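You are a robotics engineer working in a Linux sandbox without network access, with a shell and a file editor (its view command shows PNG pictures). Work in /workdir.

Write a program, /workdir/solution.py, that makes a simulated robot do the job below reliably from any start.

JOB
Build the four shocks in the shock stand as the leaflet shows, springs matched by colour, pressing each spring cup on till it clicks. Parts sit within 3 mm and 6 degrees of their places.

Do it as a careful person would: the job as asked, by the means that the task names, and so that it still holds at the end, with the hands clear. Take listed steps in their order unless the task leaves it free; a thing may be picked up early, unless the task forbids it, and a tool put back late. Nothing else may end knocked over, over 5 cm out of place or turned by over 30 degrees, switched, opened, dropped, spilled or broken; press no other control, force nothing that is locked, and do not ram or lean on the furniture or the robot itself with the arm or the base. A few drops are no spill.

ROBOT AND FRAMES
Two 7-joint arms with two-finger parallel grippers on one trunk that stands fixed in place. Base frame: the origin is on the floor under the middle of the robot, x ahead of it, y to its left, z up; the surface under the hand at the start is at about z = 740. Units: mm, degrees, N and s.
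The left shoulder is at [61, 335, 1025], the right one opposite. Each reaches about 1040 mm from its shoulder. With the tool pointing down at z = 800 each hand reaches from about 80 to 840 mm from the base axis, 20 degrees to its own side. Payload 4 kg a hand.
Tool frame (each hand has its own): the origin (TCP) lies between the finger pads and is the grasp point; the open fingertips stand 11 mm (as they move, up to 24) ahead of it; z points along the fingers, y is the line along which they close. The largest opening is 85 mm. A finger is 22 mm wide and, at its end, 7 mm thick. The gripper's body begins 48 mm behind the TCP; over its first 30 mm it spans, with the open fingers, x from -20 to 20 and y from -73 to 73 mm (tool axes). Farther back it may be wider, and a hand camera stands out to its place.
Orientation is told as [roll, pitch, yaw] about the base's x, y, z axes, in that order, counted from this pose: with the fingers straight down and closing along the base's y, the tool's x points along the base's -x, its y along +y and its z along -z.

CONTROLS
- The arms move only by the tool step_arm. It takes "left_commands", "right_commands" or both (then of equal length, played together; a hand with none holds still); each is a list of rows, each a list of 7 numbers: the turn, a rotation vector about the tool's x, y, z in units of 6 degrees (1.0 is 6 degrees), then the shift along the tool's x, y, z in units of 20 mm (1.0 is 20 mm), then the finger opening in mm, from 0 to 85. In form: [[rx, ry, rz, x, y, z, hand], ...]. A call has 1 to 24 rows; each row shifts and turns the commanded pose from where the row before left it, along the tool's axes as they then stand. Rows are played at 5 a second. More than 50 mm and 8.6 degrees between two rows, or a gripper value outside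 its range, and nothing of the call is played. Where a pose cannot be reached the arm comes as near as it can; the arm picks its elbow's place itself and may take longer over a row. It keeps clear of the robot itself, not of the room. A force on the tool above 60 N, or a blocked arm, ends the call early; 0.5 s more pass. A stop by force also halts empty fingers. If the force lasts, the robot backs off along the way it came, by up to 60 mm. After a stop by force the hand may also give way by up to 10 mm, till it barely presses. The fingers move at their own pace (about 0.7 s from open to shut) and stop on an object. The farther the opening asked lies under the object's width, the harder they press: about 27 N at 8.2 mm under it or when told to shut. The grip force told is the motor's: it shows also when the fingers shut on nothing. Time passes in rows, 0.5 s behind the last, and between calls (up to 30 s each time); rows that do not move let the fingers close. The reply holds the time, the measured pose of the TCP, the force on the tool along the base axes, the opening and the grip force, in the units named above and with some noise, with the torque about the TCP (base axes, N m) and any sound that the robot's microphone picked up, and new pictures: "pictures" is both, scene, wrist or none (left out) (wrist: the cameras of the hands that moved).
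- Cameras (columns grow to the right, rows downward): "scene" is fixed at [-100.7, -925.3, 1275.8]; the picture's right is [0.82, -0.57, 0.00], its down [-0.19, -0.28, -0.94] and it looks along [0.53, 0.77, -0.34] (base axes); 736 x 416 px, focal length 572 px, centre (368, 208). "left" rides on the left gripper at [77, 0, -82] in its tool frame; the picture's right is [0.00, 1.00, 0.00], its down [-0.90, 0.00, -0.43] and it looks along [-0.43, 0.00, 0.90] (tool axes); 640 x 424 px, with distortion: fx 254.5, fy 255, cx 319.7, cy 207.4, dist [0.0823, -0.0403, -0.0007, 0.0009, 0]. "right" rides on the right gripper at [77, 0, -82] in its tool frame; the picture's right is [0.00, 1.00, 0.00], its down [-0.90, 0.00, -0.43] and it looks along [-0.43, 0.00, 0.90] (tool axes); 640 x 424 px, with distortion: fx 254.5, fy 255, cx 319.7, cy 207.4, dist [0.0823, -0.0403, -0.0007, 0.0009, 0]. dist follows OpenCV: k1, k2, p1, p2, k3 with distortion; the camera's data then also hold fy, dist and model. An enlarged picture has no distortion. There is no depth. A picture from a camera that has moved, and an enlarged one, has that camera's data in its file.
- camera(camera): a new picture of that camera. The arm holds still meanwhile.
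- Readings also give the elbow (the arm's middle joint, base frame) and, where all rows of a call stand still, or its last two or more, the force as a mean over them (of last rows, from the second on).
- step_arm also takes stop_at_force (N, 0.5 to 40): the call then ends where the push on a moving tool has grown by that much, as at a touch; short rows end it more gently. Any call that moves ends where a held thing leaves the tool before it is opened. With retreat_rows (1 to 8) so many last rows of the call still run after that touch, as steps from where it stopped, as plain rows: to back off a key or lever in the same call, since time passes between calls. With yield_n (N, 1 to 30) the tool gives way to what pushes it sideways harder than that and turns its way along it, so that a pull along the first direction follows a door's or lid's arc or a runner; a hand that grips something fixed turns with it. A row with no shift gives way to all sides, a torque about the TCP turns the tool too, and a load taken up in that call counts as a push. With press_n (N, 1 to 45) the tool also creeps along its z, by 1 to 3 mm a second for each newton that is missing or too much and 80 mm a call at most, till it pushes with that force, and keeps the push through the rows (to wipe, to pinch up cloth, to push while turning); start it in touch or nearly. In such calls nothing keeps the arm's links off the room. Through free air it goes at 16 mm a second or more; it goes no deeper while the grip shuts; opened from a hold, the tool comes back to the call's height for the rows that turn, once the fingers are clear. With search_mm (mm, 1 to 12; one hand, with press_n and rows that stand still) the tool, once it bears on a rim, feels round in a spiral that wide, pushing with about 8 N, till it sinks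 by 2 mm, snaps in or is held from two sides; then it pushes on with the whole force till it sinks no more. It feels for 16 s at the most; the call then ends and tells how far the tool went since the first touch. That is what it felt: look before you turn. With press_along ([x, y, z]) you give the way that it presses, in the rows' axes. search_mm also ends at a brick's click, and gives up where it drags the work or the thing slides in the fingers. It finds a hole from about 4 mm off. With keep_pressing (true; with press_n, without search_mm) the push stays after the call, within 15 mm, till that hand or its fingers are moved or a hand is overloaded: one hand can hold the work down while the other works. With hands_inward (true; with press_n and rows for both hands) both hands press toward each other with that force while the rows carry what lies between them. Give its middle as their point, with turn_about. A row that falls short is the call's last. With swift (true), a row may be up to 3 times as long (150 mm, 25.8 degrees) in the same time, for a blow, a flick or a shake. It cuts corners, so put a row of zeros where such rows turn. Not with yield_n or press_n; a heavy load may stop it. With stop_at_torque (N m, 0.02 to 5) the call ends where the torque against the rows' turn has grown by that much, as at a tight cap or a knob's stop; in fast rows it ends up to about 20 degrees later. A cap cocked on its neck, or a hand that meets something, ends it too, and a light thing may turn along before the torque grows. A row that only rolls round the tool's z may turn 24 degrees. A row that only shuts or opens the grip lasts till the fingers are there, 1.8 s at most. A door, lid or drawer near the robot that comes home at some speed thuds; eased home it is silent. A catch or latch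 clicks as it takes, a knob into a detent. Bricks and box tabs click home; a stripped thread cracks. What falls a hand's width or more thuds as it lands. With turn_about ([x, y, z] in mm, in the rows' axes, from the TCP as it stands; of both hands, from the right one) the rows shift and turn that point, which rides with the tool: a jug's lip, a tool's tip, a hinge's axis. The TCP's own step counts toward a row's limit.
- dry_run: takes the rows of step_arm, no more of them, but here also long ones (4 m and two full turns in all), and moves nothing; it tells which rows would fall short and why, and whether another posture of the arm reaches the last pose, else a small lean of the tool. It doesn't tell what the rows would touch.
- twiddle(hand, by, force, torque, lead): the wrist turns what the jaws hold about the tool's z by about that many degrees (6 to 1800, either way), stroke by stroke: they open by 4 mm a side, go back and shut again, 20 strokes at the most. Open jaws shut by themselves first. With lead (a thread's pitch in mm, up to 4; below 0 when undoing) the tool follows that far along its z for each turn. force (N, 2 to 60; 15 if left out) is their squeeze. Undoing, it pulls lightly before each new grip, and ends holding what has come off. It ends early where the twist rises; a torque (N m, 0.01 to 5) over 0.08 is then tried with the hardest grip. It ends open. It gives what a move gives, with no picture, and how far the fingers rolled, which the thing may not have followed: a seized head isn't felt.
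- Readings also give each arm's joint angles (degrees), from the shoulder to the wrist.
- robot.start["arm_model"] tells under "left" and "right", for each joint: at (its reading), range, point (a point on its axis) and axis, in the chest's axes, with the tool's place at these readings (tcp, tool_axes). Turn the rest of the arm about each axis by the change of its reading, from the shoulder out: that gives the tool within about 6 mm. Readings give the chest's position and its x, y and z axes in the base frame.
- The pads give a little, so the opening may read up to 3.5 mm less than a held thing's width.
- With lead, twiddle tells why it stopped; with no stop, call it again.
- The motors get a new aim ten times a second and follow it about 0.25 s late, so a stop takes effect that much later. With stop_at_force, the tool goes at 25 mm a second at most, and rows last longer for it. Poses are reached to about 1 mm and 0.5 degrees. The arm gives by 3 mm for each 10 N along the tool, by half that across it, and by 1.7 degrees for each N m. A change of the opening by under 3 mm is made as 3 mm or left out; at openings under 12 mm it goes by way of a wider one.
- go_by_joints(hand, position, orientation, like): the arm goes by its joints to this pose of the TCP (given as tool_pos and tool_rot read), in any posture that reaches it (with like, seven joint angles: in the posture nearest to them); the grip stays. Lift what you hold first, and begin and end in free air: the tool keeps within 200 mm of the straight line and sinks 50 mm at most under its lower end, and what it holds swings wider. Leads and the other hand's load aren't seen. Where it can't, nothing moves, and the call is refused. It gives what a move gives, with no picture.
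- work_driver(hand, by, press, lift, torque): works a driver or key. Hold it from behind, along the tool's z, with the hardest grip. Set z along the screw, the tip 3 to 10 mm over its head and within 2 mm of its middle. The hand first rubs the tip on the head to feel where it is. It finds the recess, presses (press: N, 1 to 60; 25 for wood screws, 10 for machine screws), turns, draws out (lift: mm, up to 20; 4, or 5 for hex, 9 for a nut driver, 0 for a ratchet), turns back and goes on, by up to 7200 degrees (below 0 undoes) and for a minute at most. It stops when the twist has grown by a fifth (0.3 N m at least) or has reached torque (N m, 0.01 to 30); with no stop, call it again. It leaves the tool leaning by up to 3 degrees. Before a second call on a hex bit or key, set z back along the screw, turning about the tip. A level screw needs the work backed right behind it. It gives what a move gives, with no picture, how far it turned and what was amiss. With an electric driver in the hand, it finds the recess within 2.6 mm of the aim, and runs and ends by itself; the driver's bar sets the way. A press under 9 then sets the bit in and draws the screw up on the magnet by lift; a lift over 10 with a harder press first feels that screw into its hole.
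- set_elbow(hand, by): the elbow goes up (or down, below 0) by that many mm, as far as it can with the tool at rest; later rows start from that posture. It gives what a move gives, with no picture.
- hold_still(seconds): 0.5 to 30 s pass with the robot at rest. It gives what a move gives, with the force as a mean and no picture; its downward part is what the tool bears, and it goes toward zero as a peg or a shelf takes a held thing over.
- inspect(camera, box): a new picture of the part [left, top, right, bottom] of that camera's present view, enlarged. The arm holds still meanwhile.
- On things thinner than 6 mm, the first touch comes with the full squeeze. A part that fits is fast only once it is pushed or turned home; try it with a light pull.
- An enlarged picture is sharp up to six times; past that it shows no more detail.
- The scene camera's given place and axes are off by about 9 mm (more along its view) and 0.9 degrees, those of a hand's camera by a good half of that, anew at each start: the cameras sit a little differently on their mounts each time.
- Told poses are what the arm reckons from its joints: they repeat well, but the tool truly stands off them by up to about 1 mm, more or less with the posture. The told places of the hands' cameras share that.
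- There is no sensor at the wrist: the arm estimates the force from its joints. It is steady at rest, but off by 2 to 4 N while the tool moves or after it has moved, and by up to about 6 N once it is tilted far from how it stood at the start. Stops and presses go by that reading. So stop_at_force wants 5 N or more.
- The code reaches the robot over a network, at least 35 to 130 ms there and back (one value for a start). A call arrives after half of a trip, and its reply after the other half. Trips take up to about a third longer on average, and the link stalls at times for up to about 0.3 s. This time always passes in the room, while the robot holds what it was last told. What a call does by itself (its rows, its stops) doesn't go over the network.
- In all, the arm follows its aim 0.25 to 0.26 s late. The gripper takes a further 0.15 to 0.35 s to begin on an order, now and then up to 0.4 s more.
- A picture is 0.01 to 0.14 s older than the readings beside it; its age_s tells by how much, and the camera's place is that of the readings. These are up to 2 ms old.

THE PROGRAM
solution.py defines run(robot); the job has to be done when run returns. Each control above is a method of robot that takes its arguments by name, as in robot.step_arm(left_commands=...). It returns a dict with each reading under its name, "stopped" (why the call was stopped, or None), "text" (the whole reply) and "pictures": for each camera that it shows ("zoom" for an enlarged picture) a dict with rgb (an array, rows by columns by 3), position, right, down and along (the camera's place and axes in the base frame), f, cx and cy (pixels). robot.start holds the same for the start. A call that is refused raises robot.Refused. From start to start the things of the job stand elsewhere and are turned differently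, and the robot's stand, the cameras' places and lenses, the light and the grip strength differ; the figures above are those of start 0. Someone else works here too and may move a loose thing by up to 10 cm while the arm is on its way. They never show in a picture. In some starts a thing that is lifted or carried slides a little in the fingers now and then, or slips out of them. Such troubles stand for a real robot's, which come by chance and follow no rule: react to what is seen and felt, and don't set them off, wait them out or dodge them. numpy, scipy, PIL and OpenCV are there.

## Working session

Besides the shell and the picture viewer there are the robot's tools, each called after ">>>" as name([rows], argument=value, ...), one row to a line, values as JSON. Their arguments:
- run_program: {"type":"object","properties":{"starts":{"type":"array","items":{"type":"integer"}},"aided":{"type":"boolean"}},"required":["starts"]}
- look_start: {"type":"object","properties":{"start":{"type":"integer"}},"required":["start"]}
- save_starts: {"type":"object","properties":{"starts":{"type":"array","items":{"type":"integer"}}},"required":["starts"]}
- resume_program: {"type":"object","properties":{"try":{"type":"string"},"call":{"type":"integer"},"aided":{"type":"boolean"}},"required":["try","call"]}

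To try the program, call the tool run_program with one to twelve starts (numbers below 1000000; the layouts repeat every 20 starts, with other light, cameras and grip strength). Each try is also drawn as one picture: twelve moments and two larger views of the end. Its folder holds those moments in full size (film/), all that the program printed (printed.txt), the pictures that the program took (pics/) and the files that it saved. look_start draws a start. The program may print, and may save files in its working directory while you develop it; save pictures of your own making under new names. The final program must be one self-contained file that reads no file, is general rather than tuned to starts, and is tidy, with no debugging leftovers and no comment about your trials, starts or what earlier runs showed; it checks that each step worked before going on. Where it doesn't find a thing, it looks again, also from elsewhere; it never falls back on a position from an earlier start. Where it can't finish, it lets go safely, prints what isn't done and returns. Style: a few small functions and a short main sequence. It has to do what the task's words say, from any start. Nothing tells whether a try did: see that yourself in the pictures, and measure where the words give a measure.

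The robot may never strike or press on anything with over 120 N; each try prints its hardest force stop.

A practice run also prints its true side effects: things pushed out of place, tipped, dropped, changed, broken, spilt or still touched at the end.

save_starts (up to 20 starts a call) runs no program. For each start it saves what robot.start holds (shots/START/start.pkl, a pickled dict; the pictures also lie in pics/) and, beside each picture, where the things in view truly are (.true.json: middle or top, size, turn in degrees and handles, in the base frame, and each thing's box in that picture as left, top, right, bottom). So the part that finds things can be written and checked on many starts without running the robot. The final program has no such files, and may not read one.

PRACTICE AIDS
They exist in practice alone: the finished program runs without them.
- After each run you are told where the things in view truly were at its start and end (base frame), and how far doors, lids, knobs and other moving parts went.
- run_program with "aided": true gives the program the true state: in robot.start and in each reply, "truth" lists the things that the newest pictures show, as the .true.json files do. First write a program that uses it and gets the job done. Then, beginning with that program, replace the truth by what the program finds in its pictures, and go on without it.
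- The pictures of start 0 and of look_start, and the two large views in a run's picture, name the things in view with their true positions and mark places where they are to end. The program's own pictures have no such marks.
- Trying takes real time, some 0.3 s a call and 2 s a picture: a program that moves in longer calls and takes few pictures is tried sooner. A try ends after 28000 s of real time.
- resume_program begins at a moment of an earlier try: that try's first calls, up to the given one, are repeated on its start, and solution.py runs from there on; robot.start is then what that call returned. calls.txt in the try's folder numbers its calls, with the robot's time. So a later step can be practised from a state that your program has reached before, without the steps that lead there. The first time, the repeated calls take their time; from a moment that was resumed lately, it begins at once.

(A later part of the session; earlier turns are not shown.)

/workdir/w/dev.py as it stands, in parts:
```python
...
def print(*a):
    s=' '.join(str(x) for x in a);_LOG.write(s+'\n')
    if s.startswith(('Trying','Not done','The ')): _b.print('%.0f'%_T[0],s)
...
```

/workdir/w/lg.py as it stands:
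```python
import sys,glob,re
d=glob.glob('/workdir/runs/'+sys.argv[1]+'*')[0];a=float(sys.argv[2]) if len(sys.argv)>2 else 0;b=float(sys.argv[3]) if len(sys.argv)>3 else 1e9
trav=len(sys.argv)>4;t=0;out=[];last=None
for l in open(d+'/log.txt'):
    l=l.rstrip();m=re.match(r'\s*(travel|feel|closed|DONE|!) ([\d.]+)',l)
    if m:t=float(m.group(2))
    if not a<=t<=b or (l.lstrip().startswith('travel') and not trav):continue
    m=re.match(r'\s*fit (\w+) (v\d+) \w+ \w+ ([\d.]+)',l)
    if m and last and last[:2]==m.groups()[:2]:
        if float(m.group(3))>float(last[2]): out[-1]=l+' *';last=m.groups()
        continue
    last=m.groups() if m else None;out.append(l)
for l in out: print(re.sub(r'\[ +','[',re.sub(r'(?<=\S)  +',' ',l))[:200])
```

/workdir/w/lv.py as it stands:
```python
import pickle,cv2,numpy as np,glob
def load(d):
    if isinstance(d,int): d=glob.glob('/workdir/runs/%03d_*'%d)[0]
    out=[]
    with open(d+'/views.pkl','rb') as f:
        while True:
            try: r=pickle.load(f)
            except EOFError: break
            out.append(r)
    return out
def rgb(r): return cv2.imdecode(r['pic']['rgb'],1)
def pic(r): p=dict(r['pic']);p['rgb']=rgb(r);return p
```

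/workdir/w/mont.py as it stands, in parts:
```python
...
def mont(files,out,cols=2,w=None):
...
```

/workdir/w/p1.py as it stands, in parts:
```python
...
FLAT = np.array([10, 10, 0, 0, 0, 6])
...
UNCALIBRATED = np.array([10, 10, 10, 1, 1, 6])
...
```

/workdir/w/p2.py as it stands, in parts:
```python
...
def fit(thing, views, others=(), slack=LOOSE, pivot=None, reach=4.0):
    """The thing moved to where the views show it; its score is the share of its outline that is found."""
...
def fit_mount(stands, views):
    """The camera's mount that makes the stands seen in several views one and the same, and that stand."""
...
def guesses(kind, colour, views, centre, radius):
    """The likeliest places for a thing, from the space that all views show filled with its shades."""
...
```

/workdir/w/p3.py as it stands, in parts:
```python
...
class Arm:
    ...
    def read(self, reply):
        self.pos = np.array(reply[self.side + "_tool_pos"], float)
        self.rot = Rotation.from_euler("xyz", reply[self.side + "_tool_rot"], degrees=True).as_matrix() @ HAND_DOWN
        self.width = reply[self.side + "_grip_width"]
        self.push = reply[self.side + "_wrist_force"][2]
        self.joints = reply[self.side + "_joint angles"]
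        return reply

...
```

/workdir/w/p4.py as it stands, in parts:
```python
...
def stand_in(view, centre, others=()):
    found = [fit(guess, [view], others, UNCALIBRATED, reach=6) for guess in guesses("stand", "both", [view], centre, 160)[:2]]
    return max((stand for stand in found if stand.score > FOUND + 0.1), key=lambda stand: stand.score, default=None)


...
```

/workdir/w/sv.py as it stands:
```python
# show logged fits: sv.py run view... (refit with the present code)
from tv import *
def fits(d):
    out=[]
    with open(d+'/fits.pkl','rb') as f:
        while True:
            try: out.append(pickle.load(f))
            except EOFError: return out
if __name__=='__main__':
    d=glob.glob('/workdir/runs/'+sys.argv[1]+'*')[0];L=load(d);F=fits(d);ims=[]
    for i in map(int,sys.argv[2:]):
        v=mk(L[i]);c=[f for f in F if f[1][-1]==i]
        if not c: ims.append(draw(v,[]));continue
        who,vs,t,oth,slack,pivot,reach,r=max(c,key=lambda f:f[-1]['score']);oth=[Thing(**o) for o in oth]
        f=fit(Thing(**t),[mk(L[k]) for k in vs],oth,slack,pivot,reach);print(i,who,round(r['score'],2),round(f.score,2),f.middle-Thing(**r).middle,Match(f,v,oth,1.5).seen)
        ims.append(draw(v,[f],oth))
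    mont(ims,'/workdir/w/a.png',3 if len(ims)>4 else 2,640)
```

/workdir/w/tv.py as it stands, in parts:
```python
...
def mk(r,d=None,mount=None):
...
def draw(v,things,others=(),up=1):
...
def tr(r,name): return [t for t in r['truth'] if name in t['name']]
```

View /workdir/w/a.png

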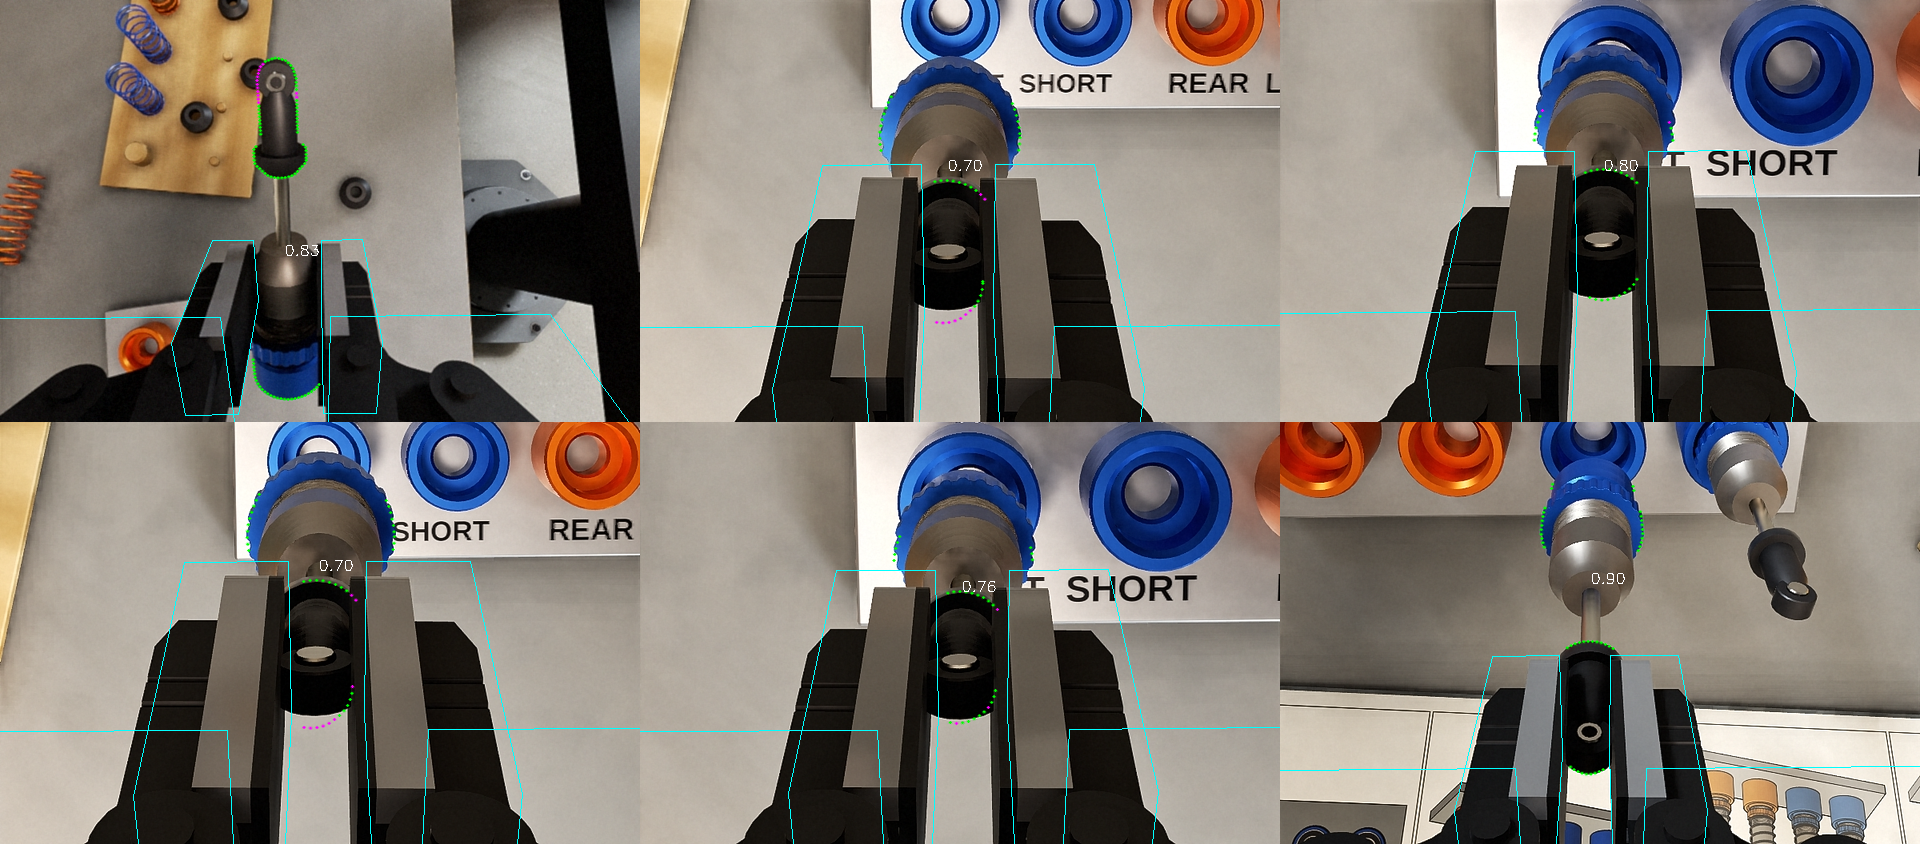

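```bash
cd /workdir/w; cat > t5.py <<'E'
from tv import *
exec(open('p4.py').read())
d=glob.glob('/workdir/runs/'+sys.argv[1]+'*')[0];L=load(d);ims=[]
for i in map(int,sys.argv[2:]):
    v=mk(L[i],mount=np.zeros(6));c=np.r_[v.aim[0][:2],755]
    g=guesses("stand","both",[v],c,160)[:2];f=[fit(x,[v],(),UNCALIBRATED,reach=6) for x in g]
    print(i,L[i]['tag'],[(round(a.score,2),round(b.score,2),b.middle) for a,b in zip(g,f)],[t['centre'] for t in tr(L[i],'stand')])
    ims.append(draw(v,sorted(f,key=lambda x:-x.score)[:1]))
mont(ims,'a.png',3 if len(ims)>4 else 2,640)
E
python3 t5.py 010_start24 0 1 2 3 4 5
```

```text
0 survey [(np.float32(0.68), np.float64(0.89), array([449.1,  69. , 746.5])), (np.float32(0.34), np.float64(0.43), array([479.4,  37.1, 746.4]))] [[457.0, 59.0, 757.0]]
1 survey [(np.float32(0.54), np.float64(0.89), array([450.2,  71.2, 745.7])), (np.float32(0.25), np.float64(0.44), array([419. , 103.8, 742.9]))] [[457.0, 59.0, 757.0]]
2 calibrate [(np.float32(0.62), np.float64(0.98), array([465. ,  68.6, 749.5])), (np.float32(0.29), np.float64(0.55), array([434.7, 100.5, 749.7]))] [[457.0, 59.0, 757.0]]
3 calibrate [(np.float32(0.76), np.float64(0.84), array([449.9,  69.4, 748.6])), (np.float32(0.41), np.float64(0.45), array([480.1,  37.4, 748.9]))] [[457.0, 59.0, 757.0]]
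4 calibrate [(np.float32(0.63), np.float64(0.81), array([444.3,  56.6, 747.9])), (np.float32(0.33), np.float64(0.44), array([474.7,  24.7, 748.4]))] [[457.0, 59.0, 757.0]]
5 calibrate [(np.float32(0.66), np.float64(0.96), array([455. ,  46.9, 749.1])), (np.float32(0.35), np.float64(0.52), array([424.7,  78.8, 748.8]))] [[457.0, 59.0, 757.0]]
```

View /workdir/w/a.png

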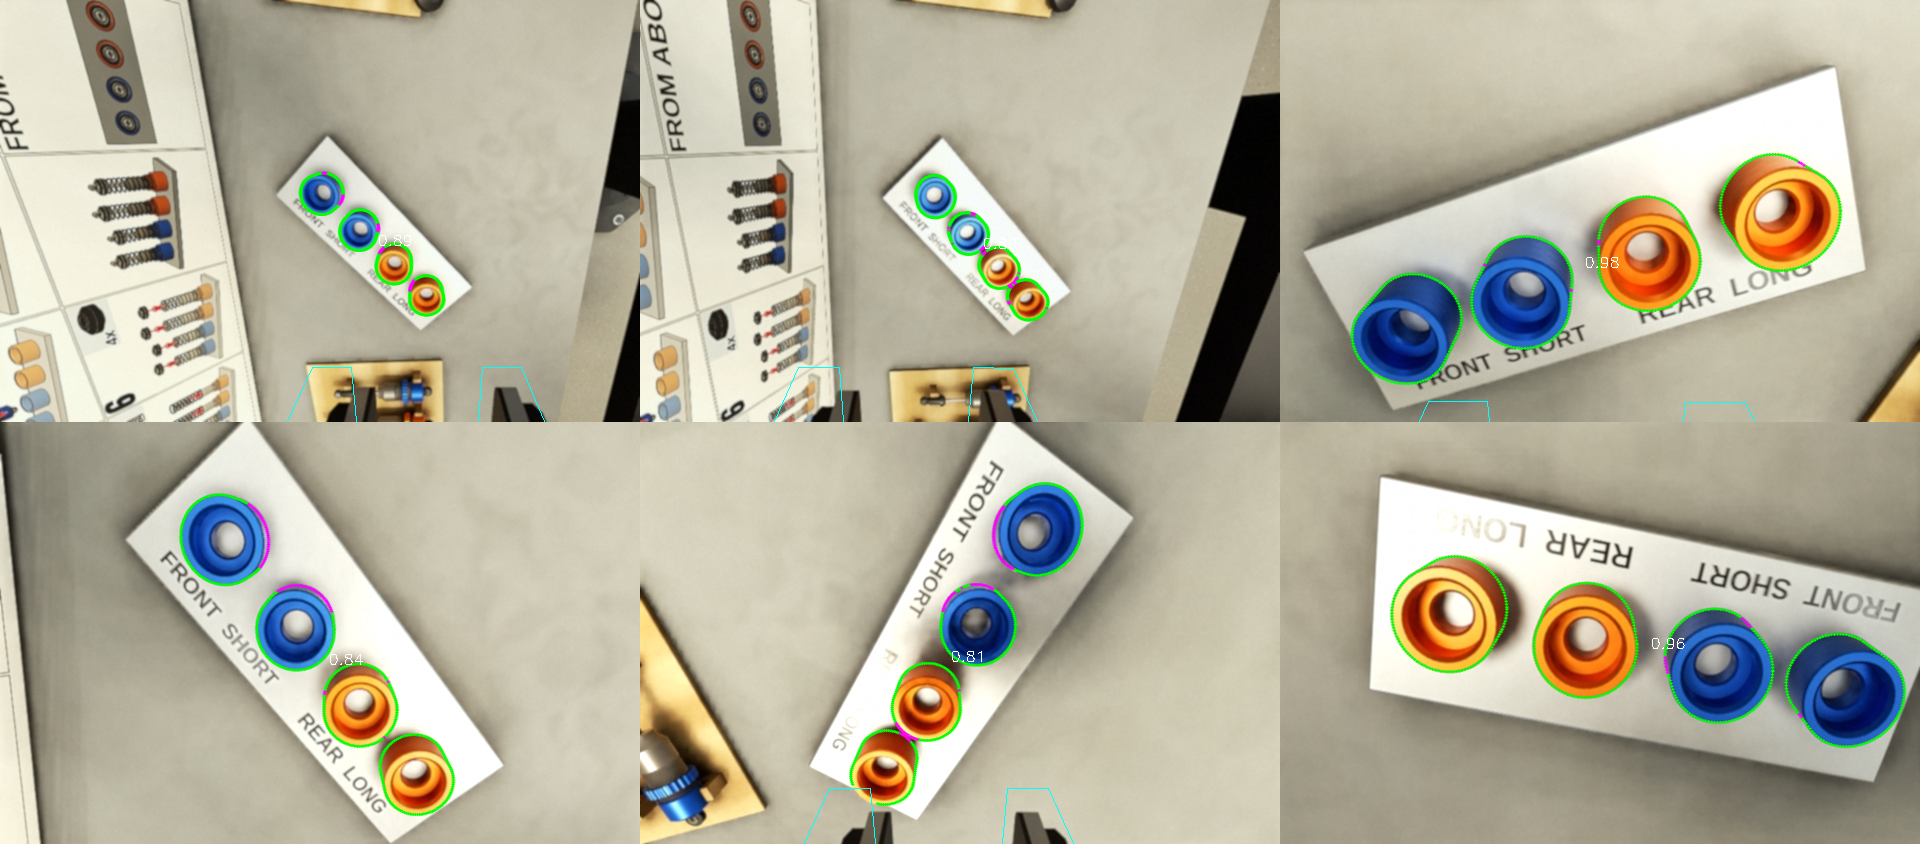

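```bash
cd /workdir/w; cat > t6.py <<'E'
from tv import *
exec(open('p4.py').read())
np.set_printoptions(precision=2)
d=glob.glob('/workdir/runs/'+sys.argv[1]+'*')[0];L=load(d);ims=[]
V=[mk(L[i],mount=np.zeros(6)) for i in map(int,sys.argv[2:])]
S=[stand_in(v,np.r_[v.aim[0][:2],755]) for v in V]
print([None if s is None else round(s.score,2) for s in S])
V=[v for v,s in zip(V,S) if s];S=[s for s in S if s]
m,st=fit_mount(S,V);print(m,st.middle,[t['centre'] for t in tr(L[0],'stand')])
for v,s in zip(V,S):
    f=fit(st,[v],reach=0);g=fit(st,[v],(),FLAT);print(round(f.score,2),round(g.score,2),g.middle-st.middle);ims.append(draw(v,[f]))
mont(ims,'a.png',3 if len(ims)>4 else 2,640)
E
python3 t6.py 010_start24 0 1 2 3 4 5;python3 - <<'E'
import sys;sys.path.insert(0,'/workdir/w')
from lv import *
for r in ('010_start55','010_start24'):
    L=load('/workdir/runs/'+r);print([(i,x['tag'][:3],x['side'][0]) for i,x in enumerate(L[:30])])
E
```

```text
[np.float64(0.89), np.float64(0.89), np.float64(0.98), np.float64(0.84), np.float64(0.81), np.float64(0.96)]
[ -3.78  -8.18 -12.85  -0.45  -0.28  -1.04] [456.94  59.26 757.  ] [[457.0, 59.0, 757.0]]
0.37 0.82 [-1.52 -0.39  0.  ]
0.78 0.83 [0.35 0.13 0.  ]
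0.91 0.93 [0.3  0.01 0.  ]
0.83 0.82 [-0.02 -0.12  0.  ]
0.8 0.8 [-0.05 -0.13  0.  ]
0.96 0.96 [-0.08  0.17  0.  ]
[(0, 'sur', 'l'), (1, 'sur', 'l'), (2, 'cal', 'l'), (3, 'cal', 'l'), (4, 'cal', 'l'), (5, 'cal', 'l'), (6, 'sur', 'l'), (7, 'sur', 'l'), (8, 'sur', 'r'), (9, 'sur', 'r'), (10, 'cal', 'r'), (11, 'cal', 'r'), (12, 'cal', 'r'), (13, 'cal', 'r'), (14, 'sur', 'r'), (15, 'sur', 'r'), (16, 'cal', 'r'), (17, 'cal', 'r'), (18, 'cal', 'r'), (19, 'cal', 'r'), (20, 'sur', 'r'), (21, 'sur', 'r'), (22, 'cal', 'r'), (23, 'cal', 'r'), (24, 'cal', 'r'), (25, 'cal', 'r'), (26, 'sur', 'r'), (27, 'sur', 'r'), (28, 'sur', 'l'), (29, 'sur', 'l')]
[(0, 'sur', 'l'), (1, 'sur', 'l'), (2, 'cal', 'l'), (3, 'cal', 'l'), (4, 'cal', 'l'), (5, 'cal', 'l'), (6, 'sur', 'l'), (7, 'sur', 'l'), (8, 'sur', 'l'), (9, 'sur', 'l'), (10, 'sur', 'l'), (11, 'sur', 'l'), (12, 'sur', 'l'), (13, 'sur', 'l'), (14, 'sur', 'l'), (15, 'sur', 'l'), (16, 'cal', 'l'), (17, 'cal', 'l'), (18, 'cal', 'l'), (19, 'cal', 'l'), (20, 'sur', 'l'), (21, 'sur', 'l'), (22, 'sur', 'l'), (23, 'sur', 'l'), (24, 'sur', 'l'), (25, 'sur', 'l'), (26, 'sur', 'l'), (27, 'sur', 'l'), (28, 'sur', 'l'), (29, 'sur', 'l')]
```

View /workdir/w/a.png

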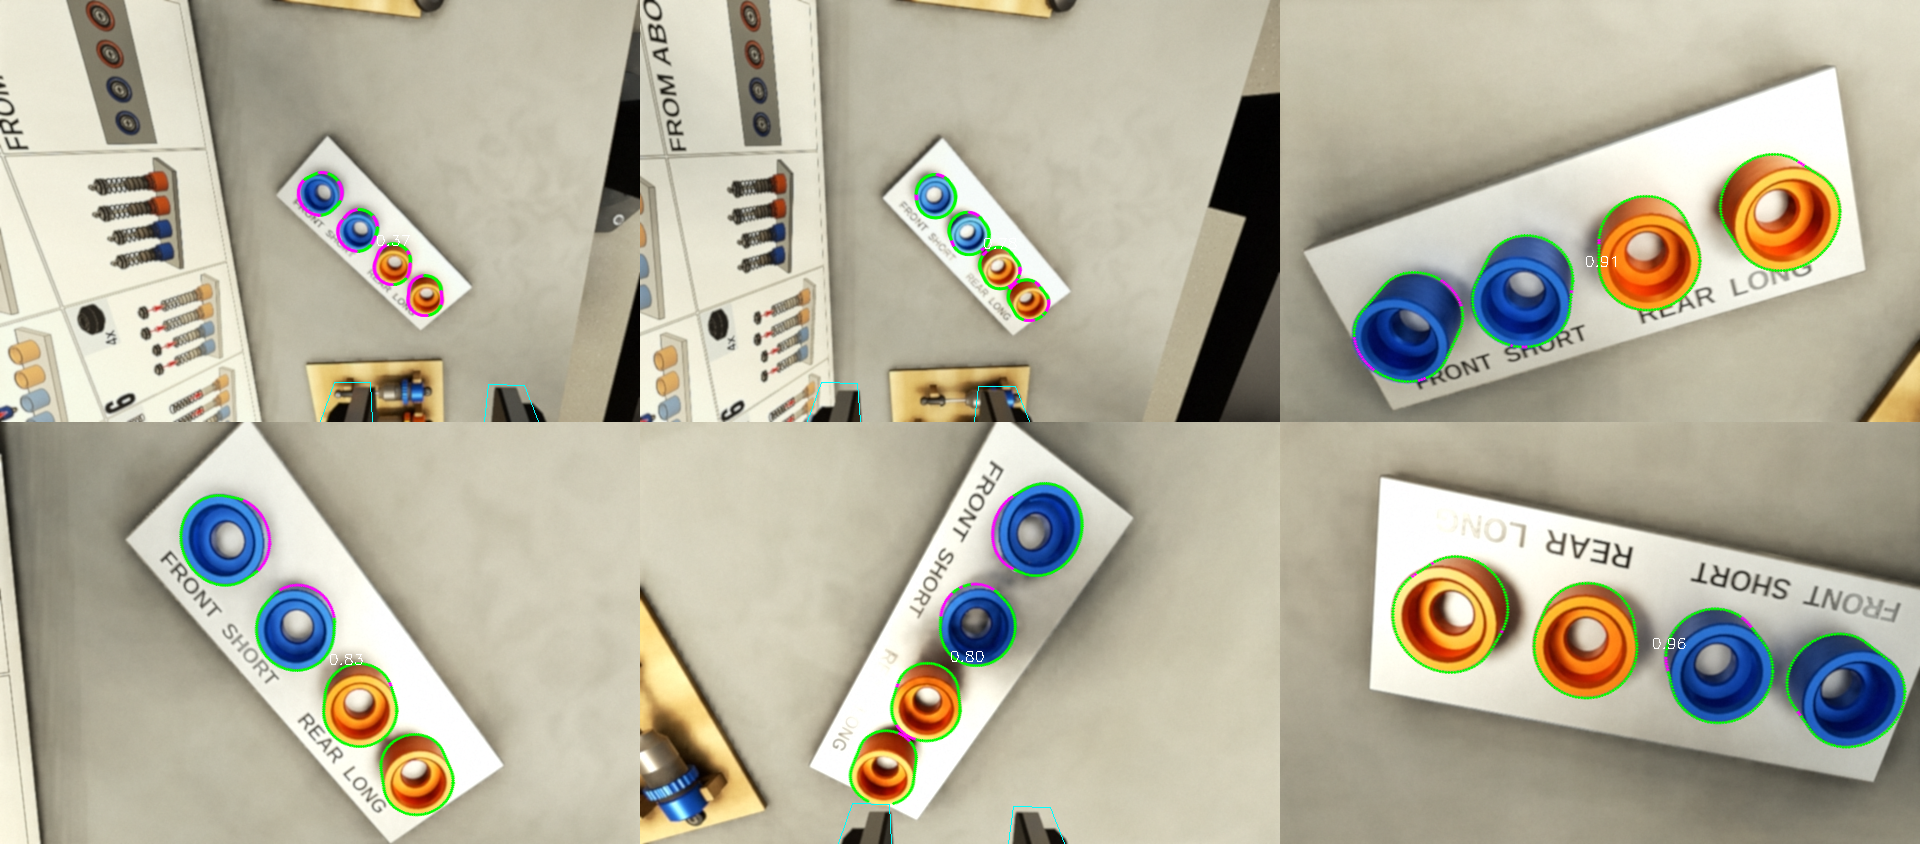

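```bash
cd /workdir/w; sed -i 's/v=mk(L\[i\],mount=np.zeros(6));c=/v=mk(L[i]);c=/' t5.py; python3 t5.py 010_start24 6 7 20 21 14 15 | sed 's/np.float..//g'; python3 t6.py 010_start55 8 9 10 11 12 13; python3 t5.py 010_start24 6 7 20 21 14 15 >/dev/null
```

```text
6 survey [((0.78), (0.82), array([458.3,  61.7, 755.5])), ((0.37), (0.44), array([428.3,  94.3, 754.6]))] [[457.0, 59.0, 757.0]]
7 survey [((0.52), (0.51), array([456.8,  61.5, 745.3])), ((0.29), (0.29), array([487.5,  29. , 748.1]))] [[457.0, 59.0, 757.0]]
20 survey [((0.79), (0.84), array([455.5,  59.6, 755.2])), ((0.39), (0.43), array([425.2,  91.9, 754.5]))] [[457.0, 59.0, 757.0]]
21 survey [((0.53), (0.46), array([456.1,  60.2, 745.9])), ((0.27), (0.29), array([486.6,  27.7, 749.2]))] [[457.0, 59.0, 757.0]]
14 survey [((0.59), (0.74), array([458.8,  60.8, 757.2])), ((0.29), (0.35), array([488.6,  28.4, 757.3]))] [[457.0, 59.0, 757.0]]
15 survey [((0.54), (0.89), array([459.5,  62.5, 755.3])), ((0.27), (0.48), array([429. ,  95.5, 754.5]))] [[457.0, 59.0, 757.0]]
[np.float64(0.98), np.float64(0.98), np.float64(0.96), np.float64(0.96), np.float64(0.95), np.float64(0.97)]
[ 1.22  1.99 -4.18  0.19  0.29 -0.17] [537.5  133.73 757.  ] [[537.0, 133.0, 757.0]]
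0.98 0.97 [-0.12  0.04  0.  ]
0.44 0.98 [ 1.14 -1.05  0.  ]
0.96 0.95 [-0.03 -0.04  0.  ]
0.9 0.97 [-0.13  0.36  0.  ]
0.94 0.94 [-0.03  0.    0.  ]
0.94 0.95 [-0.01 -0.    0.  ]
```

View /workdir/w/a.png

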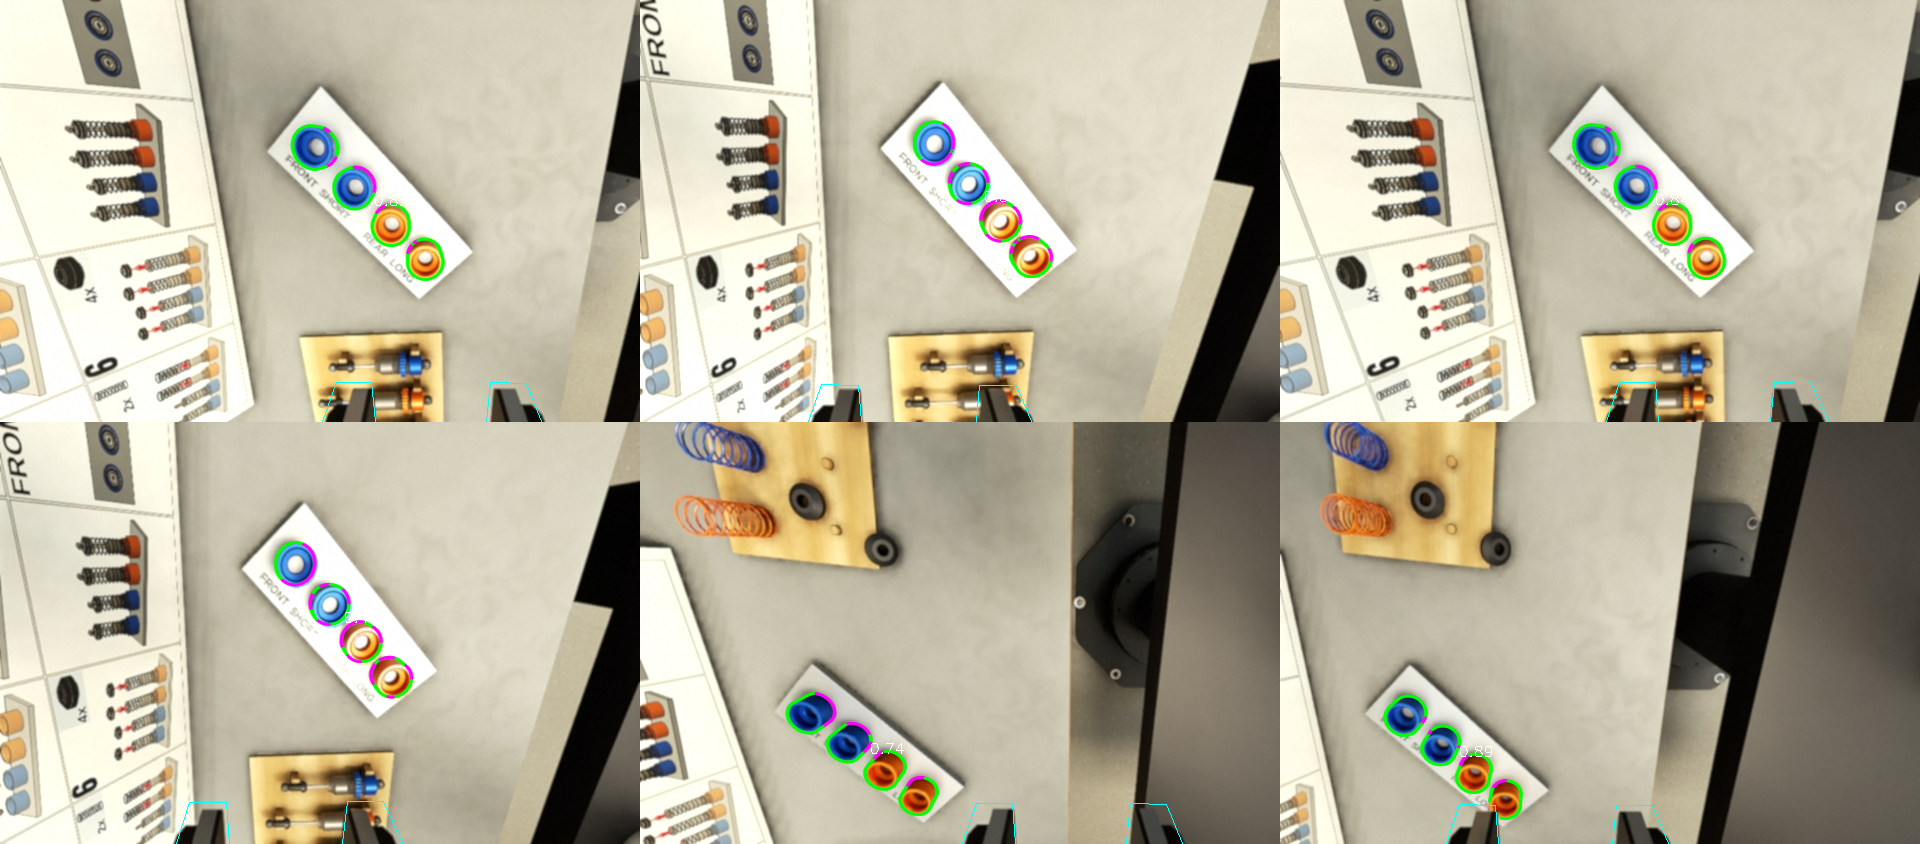

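```bash
cd /workdir; python3 w/lg.py 010_start22 330 700 | cut -c1-170 | grep -v "^      " | head -90; grep "  ! " runs/010_start22/log.txt | cut -c1-300 | tail -3
```

```text
  scan [550.7 -149.2 755. ] 85 v52 cpu 3.1
  pick right spring blue 0.94 at [550. -148.1 772.1] ax [0 0 100] heldax [0. 0. -100.] yaw -124 cpu 1.0
    fit pick v54 spring blue 0.87 at [549.8 -147.7 771.8] ax [2 1 100] moved [-0.2 0.4 -0.3] 1.3 err [-0.2 -0.7 -1.2] tilt 1/0
    feel 341.3 right goal [549.8 -147.7 798.9] off [-0. 0.4 -0.4] F 1.8
  closed 343.6 right 24.4 F 0.3 grip 27.8
    fit renew_stand v55 stand both 0.79 at [491.8 52.2 757. ] ax [0 0 100] moved [-1.6 -0.4 0. ] 0.0 err [-1.2 -0.8 -0. ] tilt 0/0
    fit measure_held v56 spring blue 0.86 at [504.7 117.2 928. ] ax [2 1 100] moved [-0.6 0.3 0.2] 0.9 err [-0.3 -0.8 -1. ] tilt 1/1
    feel 357.2 right goal [505.3 115.4 838.1] off [-0.9 1. 0.2] F 2.6
    fit is_seated v57 spring blue 0.76 at [505.6 117. 810.3] ax [1 1 100] moved [0.3 0.2 -0.2] 0.7 err [-0.4 -1. -0.7] tilt 1/0
DONE 360.9 spring -66.0
  scan [549.7 -194.1 755. ] 85 v58 cpu 2.8
  pick right spring blue 0.86 at [550. -193.9 772.2] ax [0 0 100] heldax [0. 0. -100.] yaw -116 cpu 1.0
    fit pick v60 spring blue 0.96 at [549.8 -193.8 771.8] ax [1 2 100] moved [-0.2 0.1 -0.4] 1.2 err [-0.2 -0.8 -1.2] tilt 1/0
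    feel 375.1 right goal [549.8 -193.8 798.9] off [0.1 0.1 -0.6] F 1.9
  closed 377.4 right 24.4 F 0.3 grip 28.3
    fit renew_stand v61 stand both 0.84 at [492. 52. 757.] ax [0 0 100] moved [0.2 -0.2 0. ] 0.0 err [-1. -1. -0.] tilt 0/0
    fit measure_held v62 spring blue 0.94 at [495.4 73.1 928.7] ax [1 2 100] moved [0.3 -1. 0.4] 1.3 err [0.4 -0.9 -1.3] tilt 1/1
    feel 391.4 right goal [495.5 73.9 838.3] off [1. -0.1 0.5] F 1.6
    fit is_seated v63 spring blue 0.85 at [497. 74.3 810.1] ax [2 3 100] moved [0.6 0.8 -0.4] 1.8 err [-1. -1.7 -0.9] tilt 2/0
DONE 395.1 spring -22.0
  scan [549.7 -240. 755. ] 85 v64 cpu 1.9
  pick right spring orange 0.95 at [550. -240.1 780.8] ax [0 0 100] heldax [0. 0. -100.] yaw -143 cpu 0.9
    fit pick v66 spring orange 0.96 at [549.6 -239.9 780.6] ax [0 0 100] moved [-0.4 0.2 -0.1] 0.1 err [-0.4 -0.9 -1.4] tilt 0/0
    feel 408.6 right goal [549.6 -239.9 816.8] off [-0.6 0.3 -0.3] F 2.0
  closed 411.1 right 24.1 F 1.5 grip 27.9
    fit renew_stand v67 stand both 0.88 at [492.6 52. 757. ] ax [0 0 100] moved [0.6 -0. 0. ] 0.0 err [-0.4 -1. -0. ] tilt 0/0
    fit measure_held v68 spring orange 0.90 at [487. 30.6 937.7] ax [0 0 100] moved [-0.1 -0.3 0.8] 0.4 err [-0. -1.4 -1.3] tilt 0/0
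    feel 424.9 right goal [488. 30.8 856.3] off [0.2 -0.4 1. ] F 1.7
    fit is_seated v69 spring orange 0.73 at [488.5 30.8 819.4] ax [1 1 100] moved [0.4 0.3 -0.1] 0.9 err [-0.5 -1.2 -0.6] tilt 1/0
DONE 428.6 spring 22.0
  scan [566.2 -79.9 755. ] 85 v70 cpu 2.4
  pick right spring orange 0.80 at [570.9 -104.2 781. ] ax [0 0 100] heldax [0. 0. -100.] yaw -127 cpu 1.4
    fit pick v72 spring orange 0.92 at [570.7 -103.7 781. ] ax [1 1 100] moved [-0.3 0.5 -0. ] 0.8 err [-0.3 -0.7 -1. ] tilt 1/0
    feel 442.0 right goal [570.7 -103.7 817.1] off [-0.6 -0.2 0.2] F 1.6
  closed 444.2 right 23.5 F 0.4 grip 27.5
    fit renew_stand v73 stand both 0.88 at [493. 52. 757.] ax [0 0 100] moved [0.4 -0. 0. ] 0.0 err [-0. -1. -0.] tilt 0/0
    fit measure_held v74 spring orange 0.95 at [479.7 -13. 935.1] ax [2 0 100] moved [0. 0.2 -2.4] 1.2 err [-0.3 -1. -0.9] tilt 1/1
    feel 457.6 right goal [478.5 -13. 859.3] off [-0.8 0.3 0.4] F 1.3
    fit is_seated v75 spring orange 0.89 at [480.7 -12.2 819.6] ax [3 1 100] moved [1.3 0.4 0. ] 1.7 err [-0.3 -1.2 -0.4] tilt 2/0
DONE 461.4 spring 66.0
  scan [490.2 -193.8 755. ] 85 v76 cpu 1.2
  pick right cup dark 0.54 at [490.7 -195. 753.6] ax [23 -22 95] heldax [0. 0. -100.] yaw -54 cpu 1.1
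    fit pick v78 cup dark 0.65 at [490.7 -194.8 753.3] ax [22 -25 94] moved [0.1 0.2 -0.3] 1.6 err [0.7 -1.8 1.3] tilt 19/0
    feel 474.4 right goal [494.8 -199.5 771.3] off [-0. -1. -0.1] F 3.2
  closed 476.8 right 24.9 F 4.9 grip 28.2
    fit renew_stand v79 stand both 0.85 at [492.3 52.4 757. ] ax [0 0 100] moved [-0.7 0.5 0. ] 0.0 err [-0.7 -0.6 -0. ] tilt 0/0
    fit measure_held v80 cup dark 0.90 at [506. 115.7 905.6] ax [6 32 94] moved [-0.6 -0.1 3.9] 19.3 err [-1. -2.3 -1.4] tilt 19/19 *
    fit renew_stand v81 stand both 0.94 at [491.8 51.1 757. ] ax [0 0 100] moved [-0.5 -1.4 0. ] 0.0 err [-1.2 -1.9 -0. ] tilt 0/0
    fit measure_held v82 cup dark 0.91 at [505.4 116.9 909.2] ax [0 2 100] moved [0.3 -1.9 -0.7] 1.6 err [-0.6 -1.1 -0.8] tilt 1/2
    feel 491.2 right goal [503.7 109.4 867.5] off [-0. -0.1 1.1] F 2.3
    feel 494.0 right goal [503.7 109.4 853.5] off [0.9 1.2 9. ] F 14.8
     ! 501.9 right [505.7 107.9 870. ] F 19.6 w 12.9 snap
    feel 501.9 right goal [503.1 106.7 858.9] off [2.6 1.2 11.1] F 19.6
    fit is_seated v83 cup dark 0.95 at [505.7 116.6 841.1] ax [2 3 100] moved [0.7 0.9 -0.6] 2.0 err [-0.3 -1.4 -0.9] tilt 2/0
DONE 505.0 cup -66.0
  scan [490.2 -147.9 755. ] 85 v84 cpu 0.9
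  pick right cup dark 0.56 at [491.4 -149.1 754. ] ax [29 -15 94] heldax [0. 0. -100.] yaw -47 cpu 0.9
    fit pick v86 cup dark 0.62 at [491.6 -148.8 753.7] ax [31 -15 94] moved [0.2 0.3 -0.2] 0.7 err [0.6 -1.8 1.7] tilt 20/0
    feel 519.4 right goal [497.4 -151.7 771.6] off [0.3 0.3 1.5] F 5.5
  closed 521.9 right 25.5 F 6.7 grip 27.9
    fit renew_stand v87 stand both 0.83 at [492.3 52.1 757. ] ax [0 0 100] moved [0.5 1.1 0. ] 0.0 err [-0.7 -0.9 -0. ] tilt 0/0
    fit measure_held v88 cup dark 0.88 at [494.5 72.2 905.7] ax [-2 33 94] moved [-1.4 -1.6 -2.1] 19.1 err [-1.5 -1.8 -2.3] tilt 19/21
    fit renew_stand v89 stand both 0.87 at [492.5 52.1 757. ] ax [0 0 100] moved [0.1 -0. 0. ] 0.0 err [-0.5 -0.9 -0. ] tilt 0/0
    fit measure_held v90 cup dark 0.87 at [496.9 73.5 907.6] ax [-2 4 100] moved [1.2 0.5 4.4] 2.3 err [-1.1 -1.5 -3.4] tilt 2/6 *
    feel 536.5 right goal [498.2 66.4 870. ] off [-1. -0.3 -1.5] F 0.7
     ! 539.0 right [498.1 67.1 862.3] F 11.1 w 25.5 snap
    feel 539.0 right goal [498.2 66.4 856. ] off [-0.1 0.7 6.3] F 11.1
    fit is_seated v91 cup dark 0.92 at [497.4 73.7 840.9] ax [4 2 100] moved [0.8 -0.1 -0.8] 2.3 err [-0.6 -1.3 -1.1] tilt 2/0
DONE 543.7 cup -22.0
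  scan [491.5 -102.4 755. ] 85 v92 cpu 0.5
  pick right cup dark 0.85 at [493.5 -102.9 752. ] ax [0 0 100] heldax [0. 0. -100.] yaw -124 cpu 1.3
    fit pick v94 cup dark 0.89 at [492.9 -102.9 751.7] ax [3 3 100] moved [-0.6 -0. -0.3] 2.3 err [-1.1 -1.9 -0.3] tilt 2/0
    feel 557.0 right goal [492.9 -102.9 770.7] off [0.1 -0.3 -1.4] F 0.9
  closed 559.5 right 25.2 F 0.4 grip 28.0
    fit renew_stand v95 stand both 0.88 at [492.6 52.3 757. ] ax [0 0 100] moved [0.2 0.2 0. ] 0.0 err [-0.4 -0.7 -0. ] tilt 0/0
    fit measure_held v96 cup dark 0.89 at [487.8 29.1 906.8] ax [1 1 100] moved [-0.8 -1.7 -1.6] 0.9 err [-1.2 -2.9 -2.2] tilt 1/3
    feel 568.6 right goal [488.6 32.1 885.3] off [-0.5 -0.2 -0.9] F 2.2
    feel 571.0 right goal [488.6 32.1 871.3] off [1.5 2. 8.7] F 14.1
     ! 578.5 right [489. 31.9 890.4] F 20.6 w 12.3 snap
    feel 578.5 right goal [487.3 29.5 878.7] off [1.7 2.4 11.7] F 20.6
    fit is_seated v97 cup dark 0.91 at [488.9 30.4 859.6] ax [3 1 100] moved [0.8 -0.4 -0.1] 1.8 err [-0.1 -1.6 -0.4] tilt 2/0
DONE 581.2 cup 22.0
  scan [489.7 -240.5 755. ] 85 v98 cpu 0.4
  pick right cup dark 0.55 at [488.7 -242.1 753.8] ax [26 -19 95] heldax [0. 0. -100.] yaw -36 cpu 0.8
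    fit pick v100 cup dark 0.66 at [488.9 -242. 753.5] ax [26 -21 94] moved [0.2 0. -0.3] 1.0 err [0.9 -2. 1.5] tilt 20/0
    feel 593.7 right goal [493.9 -246. 771.4] off [-0.2 0.1 0.2] F 2.9
  closed 596.1 right 25.5 F 4.9 grip 27.8
    fit renew_stand v101 stand both 0.85 at [493.1 52.1 757. ] ax [0 0 100] moved [0.5 -0.1 0. ] 0.0 err [0.1 -0.9 -0. ] tilt 0/0
    fit measure_held v102 cup dark 0.90 at [479.4 -12.8 904. ] ax [15 30 94] moved [-0.4 -0.7 1.8] 27.4 err [-0.6 -1.8 -2. ] tilt 19/20 *
    fit renew_stand v103 stand both 0.79 at [492.7 52.1 757. ] ax [0 0 100] moved [-0.4 -0.1 0. ] 0.0 err [-0.3 -0.9 -0. ] tilt 0/0
     ! 539.0 right [498.1  67.1 862.3] F 11.1 w 25.5  snap
     ! 578.5 right [489.   31.9 890.4] F 20.6 w 12.3  snap
     ! 612.5 right [477.1 -19.7 879.4] F 17.0 w 25.5  snap
```

```bash
cd /workdir/w; python3 sv.py 010_start22 76 77 78 86 94 100
```

```text
78 pick 0.65 0.65 [0. 0. 0.] 162
86 pick 0.62 0.62 [0. 0. 0.] 162
94 pick 0.89 0.89 [0. 0. 0.] 165
100 pick 0.66 0.66 [0. 0. 0.] 162
```

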